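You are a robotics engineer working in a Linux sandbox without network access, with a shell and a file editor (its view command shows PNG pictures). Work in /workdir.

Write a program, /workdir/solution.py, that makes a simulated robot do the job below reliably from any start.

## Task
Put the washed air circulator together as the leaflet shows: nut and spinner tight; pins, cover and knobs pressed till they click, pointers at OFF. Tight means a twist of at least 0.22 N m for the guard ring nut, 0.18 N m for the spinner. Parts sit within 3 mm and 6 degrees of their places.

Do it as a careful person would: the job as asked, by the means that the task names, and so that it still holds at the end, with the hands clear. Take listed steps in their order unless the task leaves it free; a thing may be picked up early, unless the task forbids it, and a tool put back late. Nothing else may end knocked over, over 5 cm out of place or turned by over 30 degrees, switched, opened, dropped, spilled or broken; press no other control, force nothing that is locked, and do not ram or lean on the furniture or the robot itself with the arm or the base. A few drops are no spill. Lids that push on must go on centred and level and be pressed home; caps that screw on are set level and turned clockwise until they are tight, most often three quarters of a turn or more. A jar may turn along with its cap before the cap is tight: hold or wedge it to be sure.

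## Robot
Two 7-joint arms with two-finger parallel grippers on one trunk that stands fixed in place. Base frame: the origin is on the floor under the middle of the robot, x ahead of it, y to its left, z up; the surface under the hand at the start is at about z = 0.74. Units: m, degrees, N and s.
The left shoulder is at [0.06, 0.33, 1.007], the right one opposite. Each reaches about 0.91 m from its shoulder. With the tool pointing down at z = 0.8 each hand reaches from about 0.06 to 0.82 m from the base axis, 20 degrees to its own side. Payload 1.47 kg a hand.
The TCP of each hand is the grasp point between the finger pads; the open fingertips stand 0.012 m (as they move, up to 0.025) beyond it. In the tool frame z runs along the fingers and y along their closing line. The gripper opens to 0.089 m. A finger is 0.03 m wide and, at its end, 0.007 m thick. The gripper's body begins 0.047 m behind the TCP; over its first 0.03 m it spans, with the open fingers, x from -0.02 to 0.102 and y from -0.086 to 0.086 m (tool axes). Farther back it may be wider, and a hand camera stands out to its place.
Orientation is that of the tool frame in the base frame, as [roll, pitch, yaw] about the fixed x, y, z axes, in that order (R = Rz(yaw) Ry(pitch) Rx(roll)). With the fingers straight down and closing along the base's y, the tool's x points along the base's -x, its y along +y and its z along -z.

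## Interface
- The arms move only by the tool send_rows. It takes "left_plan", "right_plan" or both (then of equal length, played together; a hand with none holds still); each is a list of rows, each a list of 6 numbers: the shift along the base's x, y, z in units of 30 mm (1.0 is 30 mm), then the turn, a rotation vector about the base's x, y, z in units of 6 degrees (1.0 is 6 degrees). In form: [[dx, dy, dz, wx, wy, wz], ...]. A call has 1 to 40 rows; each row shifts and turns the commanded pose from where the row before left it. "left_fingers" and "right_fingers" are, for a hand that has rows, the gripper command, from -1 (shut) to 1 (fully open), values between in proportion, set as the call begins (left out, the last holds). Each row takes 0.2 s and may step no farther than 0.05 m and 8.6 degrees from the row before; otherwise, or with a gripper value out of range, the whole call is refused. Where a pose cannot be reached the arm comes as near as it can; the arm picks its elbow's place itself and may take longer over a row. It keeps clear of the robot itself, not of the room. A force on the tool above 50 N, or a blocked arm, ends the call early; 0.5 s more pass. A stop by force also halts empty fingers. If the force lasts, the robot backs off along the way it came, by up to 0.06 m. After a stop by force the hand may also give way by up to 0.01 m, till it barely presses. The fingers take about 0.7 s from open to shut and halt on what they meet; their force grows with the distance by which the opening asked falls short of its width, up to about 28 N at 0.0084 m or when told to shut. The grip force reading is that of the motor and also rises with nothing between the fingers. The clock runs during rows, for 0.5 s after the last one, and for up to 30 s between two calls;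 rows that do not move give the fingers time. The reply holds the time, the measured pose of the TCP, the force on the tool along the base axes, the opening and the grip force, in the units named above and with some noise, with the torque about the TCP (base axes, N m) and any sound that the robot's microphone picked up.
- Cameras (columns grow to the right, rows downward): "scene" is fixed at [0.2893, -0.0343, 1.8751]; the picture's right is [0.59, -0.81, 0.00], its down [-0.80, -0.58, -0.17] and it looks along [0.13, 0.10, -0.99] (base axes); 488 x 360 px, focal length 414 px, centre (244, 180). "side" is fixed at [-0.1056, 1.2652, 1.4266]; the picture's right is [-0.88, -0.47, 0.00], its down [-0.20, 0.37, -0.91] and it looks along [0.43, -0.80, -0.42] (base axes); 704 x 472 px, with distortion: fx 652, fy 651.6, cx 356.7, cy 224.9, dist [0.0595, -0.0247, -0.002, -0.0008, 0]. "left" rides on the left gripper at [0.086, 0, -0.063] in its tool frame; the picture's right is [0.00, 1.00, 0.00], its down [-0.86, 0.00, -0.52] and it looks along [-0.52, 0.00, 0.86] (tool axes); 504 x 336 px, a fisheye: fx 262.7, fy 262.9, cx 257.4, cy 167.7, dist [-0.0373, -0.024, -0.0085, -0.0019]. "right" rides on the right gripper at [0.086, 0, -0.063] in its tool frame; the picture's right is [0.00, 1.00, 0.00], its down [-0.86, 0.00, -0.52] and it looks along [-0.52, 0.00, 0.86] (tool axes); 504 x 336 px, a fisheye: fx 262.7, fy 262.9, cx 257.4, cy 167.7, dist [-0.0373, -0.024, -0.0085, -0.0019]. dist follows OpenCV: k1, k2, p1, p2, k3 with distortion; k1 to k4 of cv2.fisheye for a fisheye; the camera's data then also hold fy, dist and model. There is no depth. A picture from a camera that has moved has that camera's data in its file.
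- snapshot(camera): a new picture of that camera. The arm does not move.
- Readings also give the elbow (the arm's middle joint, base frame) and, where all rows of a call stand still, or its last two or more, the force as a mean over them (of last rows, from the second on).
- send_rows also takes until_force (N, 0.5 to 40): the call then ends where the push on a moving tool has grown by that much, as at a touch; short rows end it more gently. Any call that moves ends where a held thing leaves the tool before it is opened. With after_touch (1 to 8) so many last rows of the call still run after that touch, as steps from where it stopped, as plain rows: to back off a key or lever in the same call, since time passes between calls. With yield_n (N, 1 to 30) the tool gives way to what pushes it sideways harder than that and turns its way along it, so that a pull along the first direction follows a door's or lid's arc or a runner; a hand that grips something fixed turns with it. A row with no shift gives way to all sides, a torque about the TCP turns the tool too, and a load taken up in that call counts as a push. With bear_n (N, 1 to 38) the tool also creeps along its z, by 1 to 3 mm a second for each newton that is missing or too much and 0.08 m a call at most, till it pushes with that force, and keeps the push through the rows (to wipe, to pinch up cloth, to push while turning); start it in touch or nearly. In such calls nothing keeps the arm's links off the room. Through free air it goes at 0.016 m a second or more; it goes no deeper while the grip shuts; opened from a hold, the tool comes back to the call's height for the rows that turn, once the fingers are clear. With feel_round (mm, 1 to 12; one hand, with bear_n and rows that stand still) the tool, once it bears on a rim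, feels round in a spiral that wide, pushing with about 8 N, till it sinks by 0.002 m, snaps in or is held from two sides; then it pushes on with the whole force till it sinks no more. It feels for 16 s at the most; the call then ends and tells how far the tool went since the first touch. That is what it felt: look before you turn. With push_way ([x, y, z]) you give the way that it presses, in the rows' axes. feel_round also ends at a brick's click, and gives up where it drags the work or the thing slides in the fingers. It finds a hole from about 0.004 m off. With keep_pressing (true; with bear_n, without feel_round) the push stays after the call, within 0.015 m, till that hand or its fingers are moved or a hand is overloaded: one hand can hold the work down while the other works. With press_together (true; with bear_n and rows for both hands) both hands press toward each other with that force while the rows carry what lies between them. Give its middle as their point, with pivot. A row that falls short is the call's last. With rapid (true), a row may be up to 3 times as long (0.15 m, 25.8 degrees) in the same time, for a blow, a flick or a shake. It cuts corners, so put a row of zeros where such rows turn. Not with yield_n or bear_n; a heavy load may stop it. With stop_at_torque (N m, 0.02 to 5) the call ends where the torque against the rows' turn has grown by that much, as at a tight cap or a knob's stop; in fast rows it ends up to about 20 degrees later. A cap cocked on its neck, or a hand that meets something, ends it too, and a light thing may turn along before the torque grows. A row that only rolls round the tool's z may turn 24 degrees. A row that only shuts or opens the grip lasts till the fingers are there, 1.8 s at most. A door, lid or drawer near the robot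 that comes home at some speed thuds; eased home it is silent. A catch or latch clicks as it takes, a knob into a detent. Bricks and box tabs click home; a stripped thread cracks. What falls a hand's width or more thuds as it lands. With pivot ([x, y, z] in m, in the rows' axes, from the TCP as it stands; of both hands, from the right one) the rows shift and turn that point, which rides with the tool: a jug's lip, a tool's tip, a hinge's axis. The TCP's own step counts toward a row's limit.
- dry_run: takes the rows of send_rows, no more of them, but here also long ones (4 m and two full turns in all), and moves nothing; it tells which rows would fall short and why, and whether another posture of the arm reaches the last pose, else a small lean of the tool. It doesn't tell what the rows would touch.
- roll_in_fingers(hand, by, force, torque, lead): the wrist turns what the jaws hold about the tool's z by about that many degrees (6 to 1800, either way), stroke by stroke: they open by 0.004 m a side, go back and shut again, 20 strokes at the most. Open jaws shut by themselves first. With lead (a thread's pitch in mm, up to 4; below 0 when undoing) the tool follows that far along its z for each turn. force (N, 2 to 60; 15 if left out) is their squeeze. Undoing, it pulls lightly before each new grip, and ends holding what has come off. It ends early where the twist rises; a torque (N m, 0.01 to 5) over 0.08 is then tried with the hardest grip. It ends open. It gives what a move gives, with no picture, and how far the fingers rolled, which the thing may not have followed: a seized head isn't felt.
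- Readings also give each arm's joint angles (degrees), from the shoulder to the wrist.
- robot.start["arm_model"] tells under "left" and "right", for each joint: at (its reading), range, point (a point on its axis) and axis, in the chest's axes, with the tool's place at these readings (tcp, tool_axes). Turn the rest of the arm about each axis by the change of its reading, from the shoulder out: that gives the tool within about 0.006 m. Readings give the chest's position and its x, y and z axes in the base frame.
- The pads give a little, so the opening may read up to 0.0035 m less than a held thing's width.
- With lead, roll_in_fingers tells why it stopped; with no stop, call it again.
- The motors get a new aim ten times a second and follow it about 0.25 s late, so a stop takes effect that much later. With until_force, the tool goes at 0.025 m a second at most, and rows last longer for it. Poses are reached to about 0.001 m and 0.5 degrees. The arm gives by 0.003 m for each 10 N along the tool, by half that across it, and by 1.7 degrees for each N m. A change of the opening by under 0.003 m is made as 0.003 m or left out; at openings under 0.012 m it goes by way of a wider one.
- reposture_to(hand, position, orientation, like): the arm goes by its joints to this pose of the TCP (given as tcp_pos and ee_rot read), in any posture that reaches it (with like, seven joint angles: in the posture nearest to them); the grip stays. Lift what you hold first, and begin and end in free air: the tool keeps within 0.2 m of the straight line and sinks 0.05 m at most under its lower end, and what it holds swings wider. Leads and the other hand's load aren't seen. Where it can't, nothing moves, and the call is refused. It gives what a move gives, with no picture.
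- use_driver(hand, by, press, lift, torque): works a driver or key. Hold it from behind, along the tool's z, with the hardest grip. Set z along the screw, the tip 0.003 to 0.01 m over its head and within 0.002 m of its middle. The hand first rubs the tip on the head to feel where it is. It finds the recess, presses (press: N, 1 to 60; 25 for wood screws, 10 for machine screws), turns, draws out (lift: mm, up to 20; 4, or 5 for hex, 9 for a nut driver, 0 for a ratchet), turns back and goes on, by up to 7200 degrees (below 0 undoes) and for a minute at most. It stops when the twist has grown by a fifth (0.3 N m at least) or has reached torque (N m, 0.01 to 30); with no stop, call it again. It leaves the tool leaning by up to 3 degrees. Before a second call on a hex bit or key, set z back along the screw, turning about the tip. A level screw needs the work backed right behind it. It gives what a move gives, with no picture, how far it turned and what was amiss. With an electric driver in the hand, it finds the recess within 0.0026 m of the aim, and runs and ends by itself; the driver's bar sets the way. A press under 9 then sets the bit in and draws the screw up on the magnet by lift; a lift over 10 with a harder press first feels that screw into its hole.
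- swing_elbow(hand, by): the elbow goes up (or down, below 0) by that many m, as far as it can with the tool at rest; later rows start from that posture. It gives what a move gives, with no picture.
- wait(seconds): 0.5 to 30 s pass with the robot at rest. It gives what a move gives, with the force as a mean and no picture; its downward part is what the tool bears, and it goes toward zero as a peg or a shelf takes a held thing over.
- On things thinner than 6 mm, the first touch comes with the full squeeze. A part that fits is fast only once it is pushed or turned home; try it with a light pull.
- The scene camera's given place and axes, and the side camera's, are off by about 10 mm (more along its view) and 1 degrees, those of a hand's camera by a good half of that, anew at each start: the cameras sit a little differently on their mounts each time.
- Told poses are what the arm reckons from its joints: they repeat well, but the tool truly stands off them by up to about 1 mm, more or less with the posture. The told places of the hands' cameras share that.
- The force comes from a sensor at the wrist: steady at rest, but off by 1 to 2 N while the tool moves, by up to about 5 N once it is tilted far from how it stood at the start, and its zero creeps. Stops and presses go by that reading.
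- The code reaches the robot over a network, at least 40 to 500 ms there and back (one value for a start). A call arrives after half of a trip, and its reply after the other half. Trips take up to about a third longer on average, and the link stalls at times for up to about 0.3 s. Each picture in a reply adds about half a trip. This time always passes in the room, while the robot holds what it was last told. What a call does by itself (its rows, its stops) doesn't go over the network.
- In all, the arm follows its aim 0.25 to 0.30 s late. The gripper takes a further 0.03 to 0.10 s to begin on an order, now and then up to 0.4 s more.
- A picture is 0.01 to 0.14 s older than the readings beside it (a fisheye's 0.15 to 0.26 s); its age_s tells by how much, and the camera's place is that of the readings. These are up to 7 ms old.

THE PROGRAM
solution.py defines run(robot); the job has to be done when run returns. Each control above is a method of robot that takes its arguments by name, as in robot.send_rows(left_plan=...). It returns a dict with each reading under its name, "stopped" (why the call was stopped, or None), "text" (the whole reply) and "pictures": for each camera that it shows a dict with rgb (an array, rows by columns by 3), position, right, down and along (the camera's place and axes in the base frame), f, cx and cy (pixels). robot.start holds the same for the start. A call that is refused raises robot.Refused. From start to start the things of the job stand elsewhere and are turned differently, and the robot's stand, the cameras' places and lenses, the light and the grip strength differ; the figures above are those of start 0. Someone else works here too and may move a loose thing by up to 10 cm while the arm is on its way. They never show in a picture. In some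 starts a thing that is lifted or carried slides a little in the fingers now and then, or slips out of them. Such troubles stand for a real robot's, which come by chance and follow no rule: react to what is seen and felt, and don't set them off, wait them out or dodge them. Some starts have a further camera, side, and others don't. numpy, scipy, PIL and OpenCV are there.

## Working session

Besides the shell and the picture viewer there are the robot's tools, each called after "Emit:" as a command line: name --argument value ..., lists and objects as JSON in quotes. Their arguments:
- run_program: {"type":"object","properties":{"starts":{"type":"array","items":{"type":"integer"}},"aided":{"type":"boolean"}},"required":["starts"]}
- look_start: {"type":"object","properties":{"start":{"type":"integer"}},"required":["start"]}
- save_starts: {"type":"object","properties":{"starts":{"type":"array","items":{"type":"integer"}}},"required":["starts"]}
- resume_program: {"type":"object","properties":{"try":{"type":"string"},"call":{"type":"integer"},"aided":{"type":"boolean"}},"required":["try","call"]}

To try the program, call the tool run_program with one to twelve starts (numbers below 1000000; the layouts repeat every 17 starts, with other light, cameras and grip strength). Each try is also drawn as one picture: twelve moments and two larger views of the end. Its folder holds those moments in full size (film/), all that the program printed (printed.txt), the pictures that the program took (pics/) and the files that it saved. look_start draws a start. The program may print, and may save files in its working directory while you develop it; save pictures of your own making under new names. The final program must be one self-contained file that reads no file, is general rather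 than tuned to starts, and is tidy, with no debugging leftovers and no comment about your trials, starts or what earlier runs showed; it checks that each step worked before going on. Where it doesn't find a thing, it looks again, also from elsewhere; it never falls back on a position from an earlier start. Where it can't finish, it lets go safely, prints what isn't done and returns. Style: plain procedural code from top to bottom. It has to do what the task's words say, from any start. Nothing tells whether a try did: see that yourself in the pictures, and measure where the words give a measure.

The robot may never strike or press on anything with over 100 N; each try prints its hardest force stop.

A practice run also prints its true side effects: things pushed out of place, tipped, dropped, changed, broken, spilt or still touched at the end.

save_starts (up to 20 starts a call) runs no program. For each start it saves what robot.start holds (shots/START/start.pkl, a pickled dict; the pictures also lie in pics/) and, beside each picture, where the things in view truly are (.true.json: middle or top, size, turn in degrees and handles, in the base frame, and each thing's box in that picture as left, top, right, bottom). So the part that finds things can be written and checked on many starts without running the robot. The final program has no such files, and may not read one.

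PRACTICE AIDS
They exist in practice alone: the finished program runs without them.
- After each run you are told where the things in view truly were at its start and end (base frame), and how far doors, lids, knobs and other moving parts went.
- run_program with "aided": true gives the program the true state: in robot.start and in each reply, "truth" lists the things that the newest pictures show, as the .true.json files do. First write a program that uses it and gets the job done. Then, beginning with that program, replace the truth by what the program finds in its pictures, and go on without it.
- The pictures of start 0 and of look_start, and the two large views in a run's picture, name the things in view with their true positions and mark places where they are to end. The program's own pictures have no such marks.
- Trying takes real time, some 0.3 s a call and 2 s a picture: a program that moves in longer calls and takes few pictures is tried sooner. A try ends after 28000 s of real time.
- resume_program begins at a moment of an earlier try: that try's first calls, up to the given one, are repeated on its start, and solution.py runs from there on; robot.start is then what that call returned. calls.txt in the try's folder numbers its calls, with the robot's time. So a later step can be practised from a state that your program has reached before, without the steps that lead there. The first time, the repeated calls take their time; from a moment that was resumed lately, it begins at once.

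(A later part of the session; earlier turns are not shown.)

```bash
cd /workdir; cat src/e_see.py src/f_fit.py src/g_find.py; cat dev/tail.py; cat dev/v.py; cat dev/res.py; cat dev/t44.py
```

```text
# ---------------------------------------------------------------- cameras

def view_of(hand, picture):
    turn = Rotation.from_matrix(np.stack([picture['right'], picture['down'], picture['along']], 1))
    rgb = picture['rgb'].astype(np.float32)
    lit = rgb[rgb.min(-1) > 40]
    rgb /= np.median(lit / lit.mean(-1, keepdims=True), 0)
    told = nudge(np.r_[picture['position'], turn.as_rotvec()])
    return dict(picture, rgb=rgb, hand=hand, told=told, tool=told @ inverse(CAMERA), opening=float(reading(hand, 'opening')))


def snap(hand):
    return view_of(hand, link['robot'].snapshot(camera=hand)['pictures'][hand])


def look(hand, point, distance, turn=0, lean=25):
    """A picture of a point from about that distance, turn from the arm's bearing and lean; after a setback, from another side."""
    options, turn = [], turn + (0, 20, -20)[link['setbacks'] % 3]
    for share in (1, 0.6, 0.2):
        for extra in (0, 0.03, 0.06, 0.1):
            for more in (0, -8, 8, -16, 16, -26, 26, -36, 36, -50):
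                frame = tool_frame([0, 0, 0, bearing(hand, point) + share * turn, np.clip(lean + more, -25, 66)])
                options.append(upright(*(point - apply(frame @ CAMERA, (distance + extra) * UP))) @ frame)
    options = np.array(options)
    travel(hand, options[np.argmin(np.maximum(strain(hand, options), 0.85) + 10 * (room(hand, options, WIDE) < 0.02))])
    if reading(hand, 'opening') < WIDE - 0.005:
        fingers(hand, WIDE)
    return snap(hand)


def eye(view):
    return view['told'] @ nudge(mount[view['hand']])


def project(view, points):
    """Fisheye pixels of points that are given in the camera's frame."""
    radius = length(points[..., :2]) + 1e-12
    angle = np.minimum(np.arctan2(radius, points[..., 2]), 1.25)
    bent = angle * np.polyval(np.r_[view['dist'][::-1], 1], angle ** 2)
    return points[..., :2] * (bent / radius)[..., None] * [view['f'], view['fy']] + [view['cx'], view['cy']]


def in_sight(view, points):
    """Which points lie in the picture and not behind the gripper."""
    pixels = project(view, apply(inverse(eye(view)), points))
    seen = (pixels > 5).all(-1) & (pixels < np.array(view['rgb'].shape[1::-1]) - 6).all(-1)
    seen &= length(pixels - [view['cx'], view['cy']]) < 0.92 * view['f']
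    origin = (inverse(view['tool']) @ eye(view))[:3, 3]
    rays = apply(inverse(view['tool']), points) - origin + 1e-9
    tip, half = fingertip(view['opening']), view['opening'] / 2
    boxes = [((-0.016, half - 0.0008, -0.1), (0.016, half + 0.008, tip + 0.001)),
             ((-0.016, half, -0.1), (0.016, half + 0.016, tip - 0.006)),
             ((-0.018, half - 0.006, -0.1), (0.018, half + 0.03, tip - 0.034)),
             ((-0.03, 0, -0.1), (0.03, 0.08, -0.04))]
    for box in boxes:
        for mirror in ([1, 1, 1], [1, -1, 1]):
            ends = (np.multiply(box, mirror) - origin) / rays[..., None, :]
            seen &= ends.min(-2).max(-1) > np.minimum(ends.max(-2).min(-1), 1)
    return seen


def sample(view, pixels):
    pixels = pixels.astype(np.float32)
    return cv2.remap(view['rgb'], pixels[..., 0], pixels[..., 1], cv2.INTER_CUBIC)


def colours(view, points):
    return sample(view, project(view, apply(inverse(eye(view)), points)))


# ---------------------------------------------------------------- shapes and how they are fitted to pictures

# Weights on red, green and blue that tell a part from what lies round it.
LIGHT, DARK, BLUE, ORANGE, RED = (0.33, 0.33, 0.33), (-0.33, -0.33, -0.33), (-1, 0, 1), (1, 0, -1), (1, -0.5, -0.5)
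BLACK = (0.4, 0, -1.1)

# Cylinders (tint, middle, radius, bottom, top) show their outline and hide what is behind them.
POSTS = {
    'body': [(DARK, AXIS, 0.0155, 0.100, 0.118), (None, AXIS, 0.040, 0.05, 0.100), (None, AXIS, 0.005, 0.1, 0.161),
             (RED, PEG, 0.0017, 0.100, 0.107), (None, (0, 0.047), 0.015, 0.026, 0.09), (None, (0, -0.047), 0.015, 0.026, 0.09)],
    'knob': [(BLUE, AXIS, 0.0133, 0.001, 0.016)],
    'nut': [(BLACK, AXIS, 0.0252, 0.0005, 0.014)],
    'spinner': [(ORANGE, AXIS, 0.0147, 0.001, 0.017)],
    'cover': [(BLUE, AXIS, 0.0207, 0.008, 0.0157), (BLUE, AXIS, 0.014, 0, 0.008)],
    'pin': [(ORANGE, AXIS, 0.0068, 0.013, 0.0262), (ORANGE, AXIS, 0.0025, 0.0008, 0.013)],
}
# Circles (tint inside, middle, radius, height, half): half is 1 for the near, -1 for the far one, 0 for both.
RIM = [(BLUE, AXIS, 0.0892, 0.0405, -1)] + [ring for lug in LUGS for ring in ((DARK, lug, 0.003, 0.040, 0), (BLUE, lug, 0.0095, 0.040, -1))]
RINGS = {
    'body': [(LIGHT, AXIS, 0.040, 0.100, -1)],
    'nut': [(DARK, AXIS, 0.0164, 0.014, -1), (LIGHT, AXIS, 0.025, 0.014, 1)],
    'socket': [(LIGHT, AXIS, 0.011, 0.016, 0), (DARK, AXIS, 0.0033, 0.016, 0)],
    'impeller': [(DARK, AXIS, 0.0037, 0.026, 0), (LIGHT, AXIS, 0.019, 0.026, 0)],
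    'rear guard': [(BLUE, AXIS, 0.040, 0.003, 0), (ORANGE, AXIS, 0.0166, 0.0027, 0), (RED, PEG, 0.0053, 0.003, 0),
                   *RIM],
    'rim': RIM,
    'front guard': [(LIGHT, AXIS, 0.021, 0.054, 0), (DARK, AXIS, 0.0142, 0.0535, 0), (LIGHT, AXIS, 0.0893, 0.005, 1)]
    + [(DARK, lug, 0.003, 0.009, 0) for lug in LUGS] + [(LIGHT, lug, 0.0095, 0.009, -1) for lug in LUGS],
}
# Rounded boxes (tint, middle, half sizes, corner radius, height, half).
PLATES = {'body': [(LIGHT, (-0.025, 0), (0.114, 0.084), 0.029, 0.025, -1)],
          'tray': [(LIGHT, AXIS, (0.155, 0.165), 0.015, 0.011, -1)],
          'pointer': [(LIGHT, (-0.0076, 0), (0.0055, 0.0013), 0.0013, 0.0174, 0)]}


def crosses(points, origin, post, reach):
    """Whether rays from the origin through the points meet a cylinder within `reach` times their length."""
    _, middle, radius, bottom, top = post
    rays, start = points - origin + 1e-9, origin[:2] - middle
    ends = (np.array([bottom + 2e-4, top - 2e-4]) - origin[2]) / rays[:, 2:]
    first, last = ends.min(1), np.minimum(ends.max(1), reach)
    nearest = np.clip(-(rays[:, :2] @ start) / (rays[:, :2] ** 2).sum(1), first, last)
    return (first < last) & (length(start + nearest[:, None] * rays[:, :2]) < radius - 2e-4)


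def edges(shape, origin):
    """The edge points of a shape that show from the origin, with their tangents, outward normals and tints."""
    found = []

    def rim(tint, middle, radius, height, half, sizes=(0, 0)):
        normals = toward(np.linspace(0, 360, int(16 + radius * 700), endpoint=False) + 3)
        points = np.r_[middle, height] + radius * normals + np.sign(normals) * np.r_[sizes, 0]
        for axis in np.flatnonzero(sizes[::-1]):
            for normal in (np.eye(3)[axis], -np.eye(3)[axis]):
                run = np.linspace(-1, 1, 14)[:, None] * np.eye(3)[1 - axis] * sizes[1 - axis]
                points = np.r_[points, np.r_[middle, height] + normal * (sizes[axis] + radius) + run]
                normals = np.r_[normals, normal + 0 * run]
        keep = half * ((origin - points) * normals).sum(1) >= 0
        found.append((points[keep], np.cross(UP, normals[keep]), normals[keep], tint))

    for ring in RINGS.get(shape, []):
        rim(*ring)
    for tint, middle, sizes, radius, height, half in PLATES.get(shape, []):
        rim(tint, middle, radius, height, half, np.subtract(sizes, radius))
    posts = POSTS.get(shape, [])
    for tint, middle, radius, bottom, top in (post for post in posts if post[0]):
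        rim(tint, middle, radius, top, np.sign(top - origin[2]))
        rim(tint, middle, radius, bottom, np.sign(origin[2] - bottom))
        spread = np.degrees(np.arccos(min(radius / length(origin[:2] - middle), 1)))
        normals = toward(heading(origin[:2] - middle) + np.repeat([-spread, spread], 5))
        heights = np.tile(np.linspace(bottom, top, 7)[1:-1], 2)
        found.append((np.r_[middle, 0] + radius * normals + heights[:, None] * UP, UP + 0 * normals, normals, tint))
    points, tangents, normals = (np.vstack([edge[i] for edge in found]) for i in range(3))
    tints = np.vstack([np.tile(edge[3], (len(edge[0]), 1)) for edge in found])
    keep = np.ones(len(points), bool)
    for post in posts:
        keep &= ~crosses(points, origin, post, 1 if shape in RINGS else 9)
    return points[keep], tangents[keep], normals[keep], tints[keep]


def match(view, name, frame, window):
    """Looks across each edge point for the picture's edge: points, their edges' pixels and normals, and how many were sought."""
    to_camera = inverse(eye(view)) @ frame
    points, tangents, normals, tints = edges(kind(name), inverse(to_camera)[:3, 3])
    pixels, ahead, outside = (project(view, apply(to_camera, points + 1e-4 * way)) for way in (0, tangents, normals))
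    along = (ahead - pixels) / (length(ahead - pixels)[:, None] + 1e-12)
    across = along[:, ::-1] * [1, -1]
    across *= np.sign(((outside - pixels) * across).sum(1))[:, None]
    steps = np.arange(-window - 1, window + 1.1, 0.5)
    lines = pixels[:, None] + steps[:, None] * across[:, None]
    profile = sum((sample(view, lines + k * along[:, None]) * tints[:, None]).sum(-1) for k in (-1, 0, 1)) / 3
    fall = profile[:, :-2] - profile[:, 2:]
    peak = np.argmax(fall[:, 1:-1] * np.exp(-0.5 * (steps[2:-2] / window) ** 2), 1)
    before, top, after = (fall[np.arange(len(peak)), peak + k] for k in range(3))
    offset = steps[peak + 2] + 0.5 * np.clip(0.5 * (before - after) / np.minimum(before - 2 * top + after, -1e-6), -1, 1)
    seen = in_sight(view, apply(frame, points))
    good = seen & (top > 3)
    return points[good], (pixels + offset[:, None] * across)[good], across[good], seen.sum()


LOOSE, FLAT, SLIDE = (0.02, 0.02, 0.01, 0.02, 0.02, 0.2), (0.02, 0.02, 0, 0, 0, 0.2), (0.02, 0.02, 0, 0, 0, 0)


def fit(name, frame, views, play=SLIDE, windows=(8, 5, 3, 2), about=None, calibrate=False):
    """Moves a thing's frame onto its edges in the views, within its play along and about the axes of `about`.

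    With calibrate, the camera's mount is fitted too. Returns the frame and the share of its edges that agree.
    """
    hand, about = views[0]['hand'], frame if about is None else about
    local = inverse(about) @ frame
    play = np.r_[play, np.array([0.01] * 3 + [0.02] * 3) * calibrate]
    values = np.r_[np.zeros(6), mount[hand]]
    free = play > 0

    def misfit(chosen):
        values[free] = chosen
        gaps = []
        for view, (points, pixels, across, _) in zip(views, matches):
            to_camera = inverse(view['told'] @ nudge(values[6:])) @ about @ nudge(values[:6]) @ local
            gaps.append(dot(project(view, apply(to_camera, points)) - pixels, across))
        return np.concatenate(gaps + [chosen / play[free]])

    for window in windows:
        matches = [match(view, name, about @ nudge(values[:6]) @ local, window) for view in views]
        result = least_squares(misfit, values[free], loss='cauchy', f_scale=max(0.35, window / 6), x_scale=play[free], max_nfev=10)
        gaps = misfit(result.x)[:-free.sum()]
        mount[hand] = values[6:].copy()
    return about @ nudge(values[:6]) @ local, (abs(gaps) < 0.8).sum() / max(sum(found[3] for found in matches), 12)


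# ---------------------------------------------------------------- finding things in a picture

CYAN = (-1, 1, 0)
# Pairs of circles (tint, middle, height, inner radius, outer radius) between which a thing stands out.
MARKS = {
    'body': [(DARK, AXIS, 0.109, 0.008, 0.030)] * 2 + [(LIGHT, (x, y), 0.025, 0.018, 0.042) for x in (-0.11, 0.06) for y in (-0.055, 0.055)],
    'tray': [(LIGHT, (x, y), 0.008, 0.014, 0.036) for x in (-0.13, 0.13) for y in (-0.14, 0.14)],
    'knob': [(BLUE, AXIS, 0.009, 0.010, 0.020)],
    'cover': [(BLUE, AXIS, 0.012, 0.018, 0.027)],
    'spinner': [(ORANGE, AXIS, 0.009, 0.012, 0.021)],
    'pin': [(ORANGE, AXIS, 0.007, 0.005, 0.013)],
    'nut': [(DARK, AXIS, 0.008, 0.020, 0.031), (DARK, AXIS, 0.008, 0.020, 0.004)],
    'impeller': [(CYAN, AXIS, 0.026, 0.013, 0.086), (CYAN, AXIS, 0.015, 0.06, 0.086), (LIGHT, AXIS, 0.026, 0.01, 0.001)],
    'rear guard': [(BLUE, AXIS, 0.003, 0.022, 0.011), (BLUE, AXIS, 0.038, 0.086, 0.1)],
    'front guard': [(LIGHT, AXIS, 0.054, 0.018, 0.008), (LIGHT, AXIS, 0.007, 0.086, 0.097)],
}
# What tells a thing's turn: (tint, radius, height, where it lies in the thing's frame).
POINTERS = {'knob': (LIGHT, 0.008, 0.0174, [180]), 'rear guard': (RED, 0.0315, 0.003, [180]),
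            'front guard': (LIGHT, 0.104, 0.009, [180, -60, 60]), 'pin': (ORANGE, 0.015, 0.007, [180])}


def shade(view, points, tint):
    return np.log(np.maximum(colours(view, points), 0) + 8) @ np.array(tint, np.float32)


def spots(view, shape, around, reach, step=0.003):
    """Frames near `around` at which a thing stands out in the view, the likeliest first, with their scores."""
    across = np.arange(-reach, reach + 1e-9, step)
    grid = np.stack(np.meshgrid(across, across, [0]), -1)[:, :, 0]
    ring = toward(np.arange(0, 360, 30.0))
    score = np.zeros(grid.shape[:2], np.float32)
    for tint, middle, height, inner, outer in MARKS[shape]:
        middles = apply(around, grid + np.r_[middle, height])
        within, without = (shade(view, (middles[:, :, None] + r * ring).reshape(len(grid), -1, 3), tint) for r in (inner, outer))
        if not sum(tint):
            without = np.maximum(without, 0)
        contrast = np.tanh((within - without) / 0.5).reshape(score.shape + (-1,)).mean(-1)
        score += contrast * in_sight(view, middles) / len(MARKS[shape])
    smooth = cv2.GaussianBlur(score, (0, 0), 0.7)
    peaks = (smooth == cv2.dilate(smooth, np.ones((5, 5)))) & (score > 0.15)
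    order = np.argsort(-score[peaks])
    return [(around @ upright(*at), value) for at, value in zip(grid[peaks][order], score[peaks][order])]


def turned(view, shape, frame):
    """The frame, turned about its axis to where the thing's pointer is seen."""
    if shape not in POINTERS:
        return frame
    tint, radius, height, angles = POINTERS[shape]
    turns = np.arange(-180, 180.0) / len(angles)
    points = apply(frame, radius * toward(turns[:, None] + angles) + height * UP)
    values, seen = shade(view, points, tint), in_sight(view, points)
    values = np.where(seen, values, np.median(values)).mean(1)
    weights = np.maximum(values - (values.max() + np.median(values)) / 2, 0) * (abs(wrap((turns - turns[values.argmax()]) * len(angles))) < 40)
    return frame @ upright(yaw=heading(weights @ toward(turns * len(angles))) / len(angles))




# ======================= development log (not part of the program)
import pickle, functools, time, traceback
DEV = dict(log=open('log.txt', 'w'), snaps=[], depth=0, truth=[], calls=0)
np.set_printoptions(precision=1, suppress=True, linewidth=200)
DEV_NAMES={'fan body':'body','rear guard':'rear guard','fan impeller':'impeller','front guard':'front guard','guard ring nut':'nut','spinner':'spinner','centre cover':'cover','locking pin':'pin','control knob':'knob','guard tray':'tray','blade tray':'tray'}
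def dlog(*a):
    print('%6.1f'%link['reply'].get('time_s',0) if 'reply' in link else '', '#%d'%DEV['calls'], ' '*DEV['depth'], *a, file=DEV['log']); DEV['log'].flush()
def dtruth(k,F):
    out=[]; k={'pointer':'knob','rim':'rear guard'}.get(k,k)
    for t in DEV['truth']:
        if DEV_NAMES.get(t['name'])!=k: continue
        c=np.array(t['centre'],float); h={'body':.161,'rear guard':.041,'front guard':.054,'knob':.0165,'nut':.014,'spinner':.018,'cover':.018,'impeller':.026,'pin':.027,'tray':.02}[k]
        off={'body':0.025,'rear guard':-0.0043,'front guard':0.009,'impeller':-0.0033}.get(k,0)
        mine=apply(F,[-off,0,h/2]); out.append((length(mine-c),'err %s true %s yaw %s/%.0f tilt %s/%.0f'%((mine-c)*1000,t['centre'],t['yaw'],heading(F[:3,2]) if F[2,2]<0.7 else heading(F[:3,0])-90,t['tilt'],np.degrees(np.arccos(np.clip(F[2,2],-1,1))))))
    return min(out)[1] if out else ''
def dpose(F):
    p=tool_pose(F); return '(%.4f %.4f %.4f s%.0f l%.0f)'%tuple(p)
class DevRobot:
    def __init__(s,r): s.r=r; s.start=r.start; s.Refused=r.Refused
    def __getattr__(s,n):
        def f(**kw):
            DEV['calls']+=1
            try: r=getattr(s.r,n)(**kw)
            except s.Refused as e:
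                DEV['calls']-=1; dlog('REFUSED',n,np.array(kw.get('position',0))*1000,np.array(kw.get('like',0)).round(),'from',reading(kw.get('hand','right'),'joint angles').round(),str(e)[:300]); raise
            if n=='snapshot':
                p=dict(r['pictures'][kw['camera']]); DEV['truth']=r.get('truth') or []
                p.update(read={k:v for k,v in link['reply'].items() if k not in('pictures','text','truth')},truth=r.get('truth'),hand=kw['camera'],mount={h:m.copy() for h,m in mount.items()},where=dict(where),held=dict(held),call=DEV['calls'],fixed=set(fixed),bench=link.get('bench'),turns=dict(turns))
                p['rgb']=cv2.imencode('.jpg',p['rgb'],[cv2.IMWRITE_JPEG_QUALITY,97,cv2.IMWRITE_JPEG_SAMPLING_FACTOR,cv2.IMWRITE_JPEG_SAMPLING_FACTOR_444])[1]
                with open('snaps.pks','ab') as g: pickle.dump(p,g)
                return r
            h=kw.get('hand') or ('left' if 'left_plan' in kw else 'right'); old=link['reply']; link['reply']=r
            ex={k:v for k,v in r.items() if k not in('stopped','text','time_s','chest position','chest axes','truth','pictures','stops so far') and not k.startswith(('left','right','stopped in'))}
            opts={k:v for k,v in kw.items() if not k.endswith('_plan') and k not in('hand','position','orientation','like')}
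            dlog('.',n[:4],h[0],len(kw.get(h+'_plan',[])),opts or '',dpose(tool(h)),'F',r.get(h+'_mean force',r[h+'_wrist_force']),'Tz',r[h+'_torque'][2],'o',r[h+'_opening'],'q3 %.0f q7 %.0f q5 %.0f q6 %.0f'%tuple(r[h+'_joint angles'][i] for i in(2,6,4,5)),'ey %.3f'%r[h+'_elbow'][1],(r['stopped'] or '')[:150],ex or '')
            link['reply']=old
            return r
        return f
def dwrap(n,after=None):
    f=globals().get(n)
    if f is None: return
    @functools.wraps(f)
    def g(*a,**k):
        quiet=n in('fit','refit','choose')
        if not quiet: dlog('>',n,*[x for x in a if isinstance(x,(str,int,float))])
        DEV['depth']+=1
        try: r=f(*a,**k)
        except Exception as e: dlog('!',n,repr(e)); raise
        finally: DEV['depth']-=1
        if after: after(r,*a,**k)
        return r
    globals()[n]=g
def dfit(r,name,frame,views,*a,**k):
    if not DEV.get('mute'): dlog('fit',name,'moved',(r[0]-frame)[:3,3]*1000,'share %.2f'%r[1],dtruth(kind(name),r[0]))
def dmute(n):
    f=globals()[n]
    def g(*a,**k):
        DEV['mute']=True
        try: return f(*a,**k)
        finally: DEV['mute']=False
    globals()[n]=g
dmute('sightings'); dmute('best_spot'); dmute('study_pins')
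dwrap('study_pins',lambda r,n: [dlog('  ',p,dtruth('pin',where[p])) for p in PINS if p in where and p not in fixed])
dwrap('any_grip',lambda r,*a: dlog('  grip',dpose(r[0]),r[1:],'crowd',crowding(r[0],r[1],r[2],[a[1]],0.003),'strain',strain(a[0],r[0])))
dwrap('fit',dfit)
dwrap('choose',lambda r,*a,**k: dlog('choose',a[0],'cost %.2f'%r[0],*([r[1],dpose(where[a[0]]@r[2]),dpose(r[3]@r[2])] if r[1] else [])))
dwrap('survey',lambda r,*a,**k: dlog('  seen',*['%s(%.0f,%.0f)'%(n,*(1000*apply(inverse(where['body']),where[n][:3,3])[:2])) for n in PARTS if n in where and n not in fixed]))
dwrap('calibrate',lambda r,h: dlog('  mount',mount[h]*1000))
dwrap('regard',lambda r,h,**k: dlog('  in hand',held[h][1][:3,3]*1000,dtruth(kind(held[h][0]),load(h))))
for n in [n for n in list(globals()) if n.startswith('fit_')]+'pass_over upside_down pick insert bring work_in caught let_go press tighten install find recover put_back stand_up lay_out locate grasp examine'.split(): dwrap(n)
dev_run=run
def run(robot):
    try: dev_run(DevRobot(robot))
    except Exception as e:
        dlog(traceback.format_exc()); print(repr(e))
import sys,pickle,glob,types,time,json,os
import numpy as np,cv2
src=''.join(open(f).read() for f in sorted(glob.glob('/workdir/src/[a-z]_*.py')))
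s=types.ModuleType('s'); exec(compile(src,'/tmp/all.py','exec'),s.__dict__); open('/tmp/all.py','w').write(src)
np.set_printoptions(precision=2,suppress=True,linewidth=200)
def load(d):
    P=pickle.load(open(d+'/snaps.pkl','rb')); S=int(d.rstrip('/').split('start')[-1])
    st=pickle.load(open(f'/workdir/shots/{S%17}/start.pkl','rb')); s.link['robot']=types.SimpleNamespace(start=st)
    V={}
    for n,p in P.items():
        h=p.get('hand','right'); s.note(p['read']); V[n]=s.view_of(h,p); V[n]['raw']=p['rgb']
    for h in s.HANDS: s.mount[h]=np.zeros(6)
    s.where.clear()
    return V
def overlay(v,name,frame,size=420,window=2,pad=8):
    pts,pix,ac,n=s.match(v,name,frame,window)
    tc=s.inverse(s.eye(v))@frame
    allp=s.edges(s.kind(name),s.inverse(tc)[:3,3])[0]; allp=allp[s.in_sight(v,s.apply(frame,allp))]
    if len(allp)<2: return np.zeros((size,size,3),np.uint8)
    U=s.project(v,s.apply(tc,allp)); u=s.project(v,s.apply(tc,pts))
    lo,hi=U.min(0)-pad,U.max(0)+pad; k=min(size/(hi-lo).max(),9); lo=(lo+hi)/2-size/k/2
    im=cv2.warpAffine(v['rgb'],np.array([[k,0,-lo[0]*k],[0,k,-lo[1]*k]]),(size,size),flags=cv2.INTER_CUBIC)
    im=np.clip(im*min(2.0,235/max(np.percentile(im,99),1)),0,255).astype(np.uint8)
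    for a in U: cv2.circle(im,tuple(np.round((a-lo)*k).astype(int)),1,(255,0,255),-1)
    for a,b in zip(u,pix): cv2.circle(im,tuple(np.round((a-lo)*k).astype(int)),1,(255,0,0) if np.linalg.norm(a-b)>0.8 else (0,255,0),-1)
    return np.ascontiguousarray(im[::-1,::-1])
def label(im,t): cv2.putText(im,str(t),(4,im.shape[0]-6),0,0.5,(255,255,0),1); return im
def sheet(ims,f='/tmp/a.png',w=4):
    ims=list(ims)
    while len(ims)%w: ims.append(np.zeros_like(ims[0]))
    cv2.imwrite(f,np.vstack([np.hstack(ims[i:i+w]) for i in range(0,len(ims),w)])[...,::-1])
def xyw(F): return np.r_[F[:3,3]*1000,s.heading(F[:3,0])]
from scipy.spatial.transform import Rotation
NAMES={'fan body':'body','rear guard':'rear guard','fan impeller':'impeller','front guard':'front guard','guard ring nut':'nut','spinner':'spinner','centre cover':'cover','locking pin':'pin','control knob':'knob','guard tray':'tray','blade tray':'tray'}
def truth_frames(T):
    out=[]
    for t in T:
        k=NAMES.get(t['name'])
        if not k: continue
        c=np.array(t['centre'],float); yaw=t['yaw']+90; z=t['foot_top_z'][0]
        off={'body':0.025,'rear guard':-0.0043,'front guard':0.009}.get(k,0)
        F=s.upright(c[0],c[1],z,yaw)@s.upright(off)
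        if k=='pin' and t['tilt']>45:
            F=s.upright(*c,t['yaw'])@s.nudge(np.r_[0,0,0,0,np.radians(t['tilt']),0])@s.upright(z=-0.0135)
        out.append((k,F,t))
    return out
def calibrate(V,hands='LR'):
    for H in hands:
        vs=[V[f'{H}cal{i}'] for i in range(6)]
        B=[F for k,F,t in truth_frames(vs[2]['truth']) if k=='body'][0]
        F,q=s.fit('body',B,vs,s.FLAT,(20,14,9,6,4,3,2,2),calibrate=True); s.where['body']=F
def loadp(d):
    if not os.path.exists(d): d=glob.glob('/workdir/runs/%03d_start%s'%(int(d.split(':')[0]),d.split(':')[1]))[0]
    S=int(d.rstrip('/').split('start')[-1]); s.link['robot']=types.SimpleNamespace(start=pickle.load(open(f'/workdir/shots/{S%17}/start.pkl','rb')))
    P={}
    with open(d+'/snaps.pks','rb') as f:
        while True:
            try: p=pickle.load(f)
            except EOFError: break
            P[p['call']]=p
    return P
s.link["setbacks"]=0
def use(p):
    p=dict(p,rgb=cv2.imdecode(p['rgb'],1)); s.note(p['read']); v=s.view_of(p['hand'],p); v['raw']=p['rgb']
    for k in ('mount','where','held','fixed'): getattr(s,k).clear(); getattr(s,k).update(p[k])
    s.link['bench']=p.get('bench',p['where'].get('body'))
    return v
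def nearest_truth(v,k,F):
    G=[g for kk,g,_ in truth_frames(v['truth'] or []) if kk==k]
    return min(G,key=lambda g:s.length((g-F)[:3,3])) if G else None
# python res.py RUN:START SNAPCALL body.py  -> solution.py that restores the state of that snapshot and runs body's go()
import sys,pickle,base64,subprocess
from v import *
P=loadp(sys.argv[1]); p=P[int(sys.argv[2])]; st=s.link['robot'].start
def plain(x):
    if isinstance(x,np.ndarray): return 'np.array(%r)'%x.tolist()
    if isinstance(x,dict): return '{'+', '.join('%r: %s'%(k,plain(v)) for k,v in x.items())+'}'
    if isinstance(x,(tuple,list)): return '('+''.join(plain(v)+', ' for v in x)+')'
    if isinstance(x,(np.floating,np.integer)): return repr(x.item())
    return repr(x)
state={k:p.get(k) for k in('mount','where','held','fixed','turns','bench','extra')}
state['start']={k:st[k] for k in('chest position','arm_model')}
txt='\nSTATE = '+plain(state)+'\n'+open(sys.argv[3]).read()+'''
def run(robot):
    r=DevRobot(robot); now=robot.start; r.start=dict(now,**STATE['start']); link['robot']=r; note(now); link['bench']=STATE['bench']
    for k in('mount','where','held','fixed','turns'): globals()[k].update(STATE[k])
    for k,v in (STATE['extra'] or {}).items(): globals()[k].update(v)
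    for h in HANDS: aim[h]=tool(h)
    try: go()
    except Exception as e:
        dlog(traceback.format_exc()); print(repr(e))
'''
open('/tmp/extra.py','w').write(txt); subprocess.run(['sh','/workdir/dev/mk.sh','/tmp/extra.py'])
from v import *
import re
loadp('39:157')
pat=re.compile(r'\. (repo|send|swin) r .*\(([-.\d]+) ([-.\d]+) ([-.\d]+) s([-\d]+) l([-\d]+)\).*q3 ([-\d]+) q7 ([-\d]+) q5 ([-\d]+) q6 ([-\d]+) ey ([-.\d]+)(.*)')
rows=[]
for d in sorted(glob.glob('/workdir/runs/03[04589]_start*')):
    t=open(d+'/log.txt').read(); m=re.search(r'fit body.*true \[([-.\d]+), ([-.\d]+)',t)
    if not m: continue
    by=float(m.group(2))
    for l in t.split('\n'):
        m=pat.search(l)
        if not m: continue
        g=[float(x) for x in m.groups()[1:-1]]; F=s.tool_frame(g[:5])
        out=F[:3,:3]@s.toward(-g[6]); w=F[:3,3]-0.247*F[:3,2]-0.076*out
        rows.append((w[1]-by,g[9]-by,w[0],w[2],g[7],g[8],g[5],'blocked' in m.group(12),int(d.split('start')[1]),by))
R=np.array(rows); np.set_printoptions(precision=3)
print('blocked: wrist_y-by elbow_y-by wx wz q5 q6 q3 . start by'); print(R[R[:,7]==1][:9])
U=R[(R[:,7]==0)&(R[:,8]!=157)]
for lo in range(-90,90,20):
    k=U[(U[:,4]>=lo)&(U[:,4]<lo+20)]
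    if len(k): print(lo,len(k),k[k[:,0].argmin()])
print([ (x,len(set(U[U[:,0]<x][:,8]))) for x in(-0.54,-0.53,-0.52,-0.51,-0.50,-0.49,-0.48)])
U=R[(R[:,7]==0)&(R[:,8]==157)]; print(U[U[:,0].argsort()[:60:12]])
```

```bash
cd /workdir; grep -v " \. " runs/039_start168/log.txt | sed -n '/fit_knob knob 2/,/#574/p' | cut -c1-200 | head -120
```

```text
 761.0 #574  > fit_knob knob 2
 761.0 #574   > find knob 2
 839.2 #620  > fit_knob knob 2
 839.2 #620   > find knob 2
 839.2 #620    > survey right 0
 852.6 #628     fit tray moved [0.1 0.7 0. ] share 0.85 err [ 0.8 -0.6  0. ] true [0.64, -0.195, 0.75] yaw -90.0/-90 tilt 0/0
 852.6 #628      seen rear guard(2,348) front guard(24,-344) impeller(-104,201) cover(-70,-171) spinner(14,-194) nut(78,-172) pin 1(-174,-413) pin 2(-193,-358) pin 3(-149,-306)
 852.6 #628    > survey left 0
 863.0 #633     fit tray moved [-0. -0.  0.] share 0.52 err [-0.9 -1.9  4. ] true [0.64, 0.375, 0.746] yaw -90.0/-90 tilt 0/0
 863.0 #633      seen rear guard(3,346) front guard(24,-344) impeller(-105,200) cover(-70,-171) spinner(14,-194) nut(78,-172) pin 1(-174,-413) pin 2(-193,-358) pin 3(-149,-306)
 863.0 #633    > survey right 1
 873.2 #641     fit tray moved [0.1 0.8 0. ] share 0.82 err [ 1.2 -0.9  0. ] true [0.64, -0.195, 0.75] yaw -90.0/-90 tilt 0/0
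 873.2 #641      seen rear guard(3,346) front guard(24,-344) impeller(-105,200) cover(-70,-171) spinner(14,-194) nut(77,-172) pin 1(-148,-306) pin 2(-194,-363) pin 3(-174,-412)
 873.2 #641    > survey left 1
 886.4 #649     fit tray moved [-0.1  0.4  0. ] share 0.85 err [ 0.1 -0.2  4. ] true [0.64, 0.375, 0.746] yaw -90.0/-90 tilt 0/0
 886.4 #649      seen rear guard(3,346) front guard(24,-344) impeller(-104,201) cover(-70,-171) spinner(14,-194) nut(77,-172) pin 1(-148,-306) pin 2(-194,-363) pin 3(-174,-412)
 886.4 #649    > survey right 2
 900.8 #657     fit tray moved [-0.8  0.5  0. ] share 0.82 err [ 1.4 -0.5  0. ] true [0.64, -0.195, 0.75] yaw -90.0/-90 tilt 0/0
 900.8 #657      seen rear guard(3,346) front guard(25,-344) impeller(-104,201) cover(-71,-170) spinner(14,-193) nut(76,-171) pin 1(-148,-305) pin 2(-174,-412) pin 3(-192,-357)
 900.8 #657    > survey left 2
 914.9 #665     fit tray moved [-0.7 -1.5  0. ] share 0.59 err [-0.5 -1.   4. ] true [0.64, 0.375, 0.746] yaw -90.0/-90 tilt 0/0
 914.9 #665      seen rear guard(4,347) front guard(25,-344) impeller(-104,200) cover(-71,-170) spinner(14,-193) nut(76,-171) pin 1(-148,-305) pin 2(-174,-412) pin 3(-192,-357)
 914.9 #665    ! find Setback('the knob is not to be seen')
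 914.9 #665   ! fit_knob Setback('the knob is not to be seen')
 914.9 #665  > recover
 914.9 #665  > fit_knob knob 2
 914.9 #665   > find knob 2
 914.9 #665    > survey right 0
 929.6 #673     fit tray moved [0.5 0.1 0. ] share 0.70 err [ 1.9 -0.1  0. ] true [0.64, -0.195, 0.75] yaw -90.0/-90 tilt 0/0
 929.6 #673      seen rear guard(4,347) front guard(24,-343) impeller(-104,200) cover(-70,-170) spinner(14,-193) nut(77,-171) pin 1(-175,-412) pin 2(-148,-305) pin 3(-193,-357)
 929.6 #673    > survey left 0
 939.5 #678     fit tray moved [-0.1  0.   0. ] share 0.88 err [-0.4 -0.2  4. ] true [0.64, 0.375, 0.746] yaw -90.0/-90 tilt 0/0
 939.5 #678      seen rear guard(3,347) front guard(24,-343) impeller(-104,201) cover(-70,-170) spinner(14,-193) nut(77,-171) pin 1(-175,-412) pin 2(-148,-305) pin 3(-193,-357)
 939.5 #678    > survey right 1
 949.8 #686     fit tray moved [0.1 0.5 0. ] share 0.80 err [ 1.  -0.6  0. ] true [0.64, -0.195, 0.75] yaw -90.0/-90 tilt 0/0
 949.8 #686      seen rear guard(3,347) front guard(24,-344) impeller(-104,201) cover(-70,-171) spinner(14,-194) nut(78,-172) pin 1(-148,-305) pin 2(-193,-358) pin 3(-174,-413)
 949.8 #686    > survey left 1
 962.4 #694     fit tray moved [0.1 0.2 0. ] share 0.87 err [ 0.6 -0.1  4. ] true [0.64, 0.375, 0.746] yaw -90.0/-90 tilt 0/0
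 962.4 #694      seen rear guard(3,346) front guard(24,-344) impeller(-104,201) cover(-70,-171) spinner(14,-194) nut(78,-172) pin 1(-148,-305) pin 2(-193,-358) pin 3(-174,-413)
 962.4 #694    > survey right 2
 975.9 #702     fit tray moved [1.3 0.2 0. ] share 0.63 err [ 0.4 -0.8  0. ] true [0.64, -0.195, 0.75] yaw -90.0/-90 tilt 0/0
 975.9 #702      seen rear guard(3,346) front guard(24,-344) impeller(-104,201) cover(-71,-171) spinner(14,-193) nut(78,-170) pin 1(-148,-305) pin 2(-174,-412) pin 3(-195,-362)
 975.9 #702    > survey left 2
 990.3 #710     fit tray moved [ 0.7 -0.3  0. ] share 0.88 err [0.  0.5 4. ] true [0.64, 0.375, 0.746] yaw -90.0/-90 tilt 0/0
 990.3 #710      seen rear guard(2,347) front guard(24,-344) impeller(-104,201) cover(-71,-171) spinner(14,-193) nut(78,-170) pin 1(-148,-305) pin 2(-174,-412) pin 3(-195,-362)
 990.3 #710    ! find Setback('the knob is not to be seen')
 990.3 #710   ! fit_knob Setback('the knob is not to be seen')
 990.3 #710  > recover
 990.3 #710  > fit_knob knob 2
 990.3 #710   > find knob 2
 990.3 #710    > survey right 0
1003.4 #718     fit tray moved [-0.1  1.   0. ] share 0.64 err [ 1.7 -0.2  0. ] true [0.64, -0.195, 0.75] yaw -90.0/-90 tilt 0/0
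1003.4 #718      seen rear guard(2,347) front guard(24,-344) impeller(-104,201) cover(-70,-171) spinner(14,-194) nut(77,-171) pin 1(-149,-305) pin 2(-194,-358) pin 3(-175,-413)
1003.4 #718    > survey left 0
1013.1 #723     fit tray moved [0. 0. 0.] share 0.89 err [ 0.7 -0.3  4. ] true [0.64, 0.375, 0.746] yaw -90.0/-90 tilt 0/0
1013.1 #723      seen rear guard(3,347) front guard(24,-344) impeller(-104,201) cover(-70,-171) spinner(14,-194) nut(77,-171) pin 1(-149,-305) pin 2(-194,-358) pin 3(-175,-413)
1013.1 #723    > survey right 1
1025.3 #731     fit tray moved [0.1 0.8 0. ] share 0.84 err [ 0.9 -0.7  0. ] true [0.64, -0.195, 0.75] yaw -90.0/-90 tilt 0/0
1025.3 #731      seen rear guard(3,347) front guard(24,-344) impeller(-104,201) cover(-70,-171) spinner(14,-194) nut(77,-171) pin 1(-148,-305) pin 2(-193,-358) pin 3(-174,-413)
1025.3 #731    > survey left 1
1040.7 #739     fit tray moved [-0.   0.2  0. ] share 0.89 err [ 0.1 -0.3  4. ] true [0.64, 0.375, 0.746] yaw -90.0/-90 tilt 0/0
1040.7 #739      seen rear guard(3,346) front guard(24,-344) impeller(-104,201) cover(-70,-171) spinner(14,-194) nut(77,-171) pin 1(-148,-305) pin 2(-193,-358) pin 3(-174,-413)
1040.7 #739    > survey right 2
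1056.4 #747     fit tray moved [-0.2  0.7  0. ] share 0.84 err [0.5 0.  0. ] true [0.64, -0.195, 0.75] yaw -90.0/-90 tilt 0/0
1056.4 #747      seen rear guard(3,346) front guard(24,-344) impeller(-104,201) cover(-70,-170) spinner(14,-193) nut(77,-171) pin 1(-148,-305) pin 2(-193,-357) pin 3(-174,-412)
1056.4 #747    > survey left 2
1072.6 #755     fit tray moved [0.1 0.2 0. ] share 0.75 err [-0.6  0.9  4. ] true [0.64, 0.375, 0.746] yaw -90.0/-90 tilt 0/0
1072.6 #755      seen rear guard(2,348) front guard(24,-344) impeller(-104,202) cover(-70,-170) spinner(14,-193) nut(77,-171) pin 1(-148,-305) pin 2(-193,-357) pin 3(-174,-412)
1072.6 #755    ! find Setback('the knob is not to be seen')
1072.6 #755   ! fit_knob Setback('the knob is not to be seen')
1072.6 #755  > recover
1072.6 #755  > fit_knob knob 2
1072.6 #755   > find knob 2
1072.6 #755    > survey right 0
1087.5 #763     fit tray moved [0.1 0.7 0. ] share 0.81 err [ 0.8 -0.7  0. ] true [0.64, -0.195, 0.75] yaw -90.0/-90 tilt 0/0
1087.5 #763      seen rear guard(2,348) front guard(24,-344) impeller(-104,202) cover(-70,-171) spinner(14,-195) nut(77,-172) pin 1(-148,-305) pin 2(-195,-362) pin 3(-174,-413)
1087.5 #763    > survey left 0
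1097.5 #768     fit tray moved [-0.  -0.1  0. ] share 0.75 err [-0.5 -0.5  4. ] true [0.64, 0.375, 0.746] yaw -90.0/-90 tilt 0/0
1097.5 #768      seen rear guard(3,347) front guard(24,-344) impeller(-104,201) cover(-70,-171) spinner(14,-195) nut(77,-172) pin 1(-148,-305) pin 2(-195,-362) pin 3(-174,-413)
1097.5 #768    > survey right 1
1109.7 #776     fit tray moved [-0.1  0.7  0. ] share 0.81 err [ 0.1 -1.1  0. ] true [0.64, -0.195, 0.75] yaw -90.0/-90 tilt 0/0
1109.7 #776      seen rear guard(3,347) front guard(23,-345) impeller(-104,201) cover(-70,-171) spinner(14,-195) nut(77,-172) pin 1(-149,-306) pin 2(-194,-363) pin 3(-175,-413)
1109.7 #776    > survey left 1
1126.2 #784     fit tray moved [ 0.1 -0.2  0. ] share 0.86 err [ 0.1 -0.3  4. ] true [0.64, 0.375, 0.746] yaw -90.0/-90 tilt 0/0
1126.2 #784      seen rear guard(3,346) front guard(23,-345) impeller(-104,201) cover(-70,-171) spinner(14,-195) nut(77,-172) pin 1(-149,-306) pin 2(-194,-363) pin 3(-175,-413)
1126.2 #784    > survey right 2
1142.1 #792     fit tray moved [ 0.1 -0.3  0. ] share 0.81 err [ 1.2 -0.5  0. ] true [0.64, -0.195, 0.75] yaw -90.0/-90 tilt 0/0
1142.1 #792      seen rear guard(3,346) front guard(24,-344) impeller(-104,201) cover(-71,-170) spinner(13,-194) nut(76,-171) pin 1(-148,-305) pin 2(-193,-357) pin 3(-174,-412)
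1142.1 #792    > survey left 2
1156.1 #800     fit tray moved [-0.4  0.1  0. ] share 0.80 err [ 0.3 -0.1  4. ] true [0.64, 0.375, 0.746] yaw -90.0/-90 tilt 0/0
1156.1 #800      seen rear guard(3,347) front guard(24,-344) impeller(-104,201) cover(-71,-170) spinner(13,-194) nut(76,-171) pin 1(-148,-305) pin 2(-193,-357) pin 3(-174,-412)
1156.1 #800    ! find Setback('the knob is not to be seen')
1156.1 #800   ! fit_knob Setback('the knob is not to be seen')
1156.1 #800  > recover
1156.1 #800  > fit_knob knob 2
1156.1 #800   > find knob 2
1156.1 #800    > survey right 0
1171.8 #808     fit tray moved [-0.1 -0.2  0. ] share 0.90 err [ 1.  -0.4  0. ] true [0.64, -0.195, 0.75] yaw -90.0/-90 tilt 0/0
1171.8 #808      seen rear guard(3,347) front guard(24,-344) impeller(-104,201) cover(-70,-170) spinner(14,-194) nut(77,-171) pin 1(-175,-412) pin 2(-148,-305) pin 3(-193,-357)
1171.8 #808    > survey left 0
1182.7 #813     fit tray moved [0. 0. 0.] share 0.93 err [-0.2  0.   4. ] true [0.64, 0.375, 0.746] yaw -90.0/-90 tilt 0/0
1182.7 #813      seen rear guard(3,347) front guard(24,-344) impeller(-104,201) cover(-70,-170) spinner(14,-194) nut(77,-171) pin 1(-175,-412) pin 2(-148,-305) pin 3(-193,-357)
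1182.7 #813    > survey right 1
1193.0 #821     fit tray moved [-0.   0.6  0. ] share 0.74 err [ 0.5 -0.5  0. ] true [0.64, -0.195, 0.75] yaw -90.0/-90 tilt 0/0
1193.0 #821      seen rear guard(3,347) front guard(24,-344) impeller(-104,201) cover(-70,-171) spinner(14,-194) nut(77,-172) pin 1(-148,-305) pin 2(-189,-387) pin 3(-194,-358)
1193.0 #821    > survey left 1
1209.8 #829     fit tray moved [-0.1  0.2  0. ] share 0.95 err [ 0.2 -0.1  4. ] true [0.64, 0.375, 0.746] yaw -90.0/-90 tilt 0/0
1209.8 #829      seen rear guard(3,346) front guard(24,-344) impeller(-104,201) cover(-70,-171) spinner(14,-194) nut(77,-172) pin 1(-148,-305) pin 2(-189,-387) pin 3(-194,-358)
1209.8 #829    > survey right 2
1221.4 #837     fit tray moved [ 0.6 -0.9  0. ] share 0.66 err [ 0.5 -0.6  0. ] true [0.64, -0.195, 0.75] yaw -90.0/-90 tilt 0/0
1221.4 #837      seen rear guard(3,346) front guard(24,-344) impeller(-104,201) cover(-70,-170) spinner(14,-193) nut(78,-171) pin 1(-148,-305) pin 2(-175,-412) pin 3(-194,-362)
1221.4 #837    > survey left 2
1235.3 #845     fit tray moved [ 0.8 -0.3  0. ] share 0.91 err [0.  0.4 4. ] true [0.64, 0.375, 0.746] yaw -90.0/-90 tilt 0/0
1235.3 #845      seen rear guard(2,347) front guard(24,-344) impeller(-104,201) cover(-70,-170) spinner(14,-193) nut(78,-171) pin 1(-148,-305) pin 2(-175,-412) pin 3(-194,-362)
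1235.3 #845    ! find Setback('the knob is not to be seen')
1235.3 #845   ! fit_knob Setback('the knob is not to be seen')
1235.3 #845  > recover
1235.3 #845  > fit_knob knob 2
1235.3 #845   > find knob 2
1235.3 #845    > survey right 0
```

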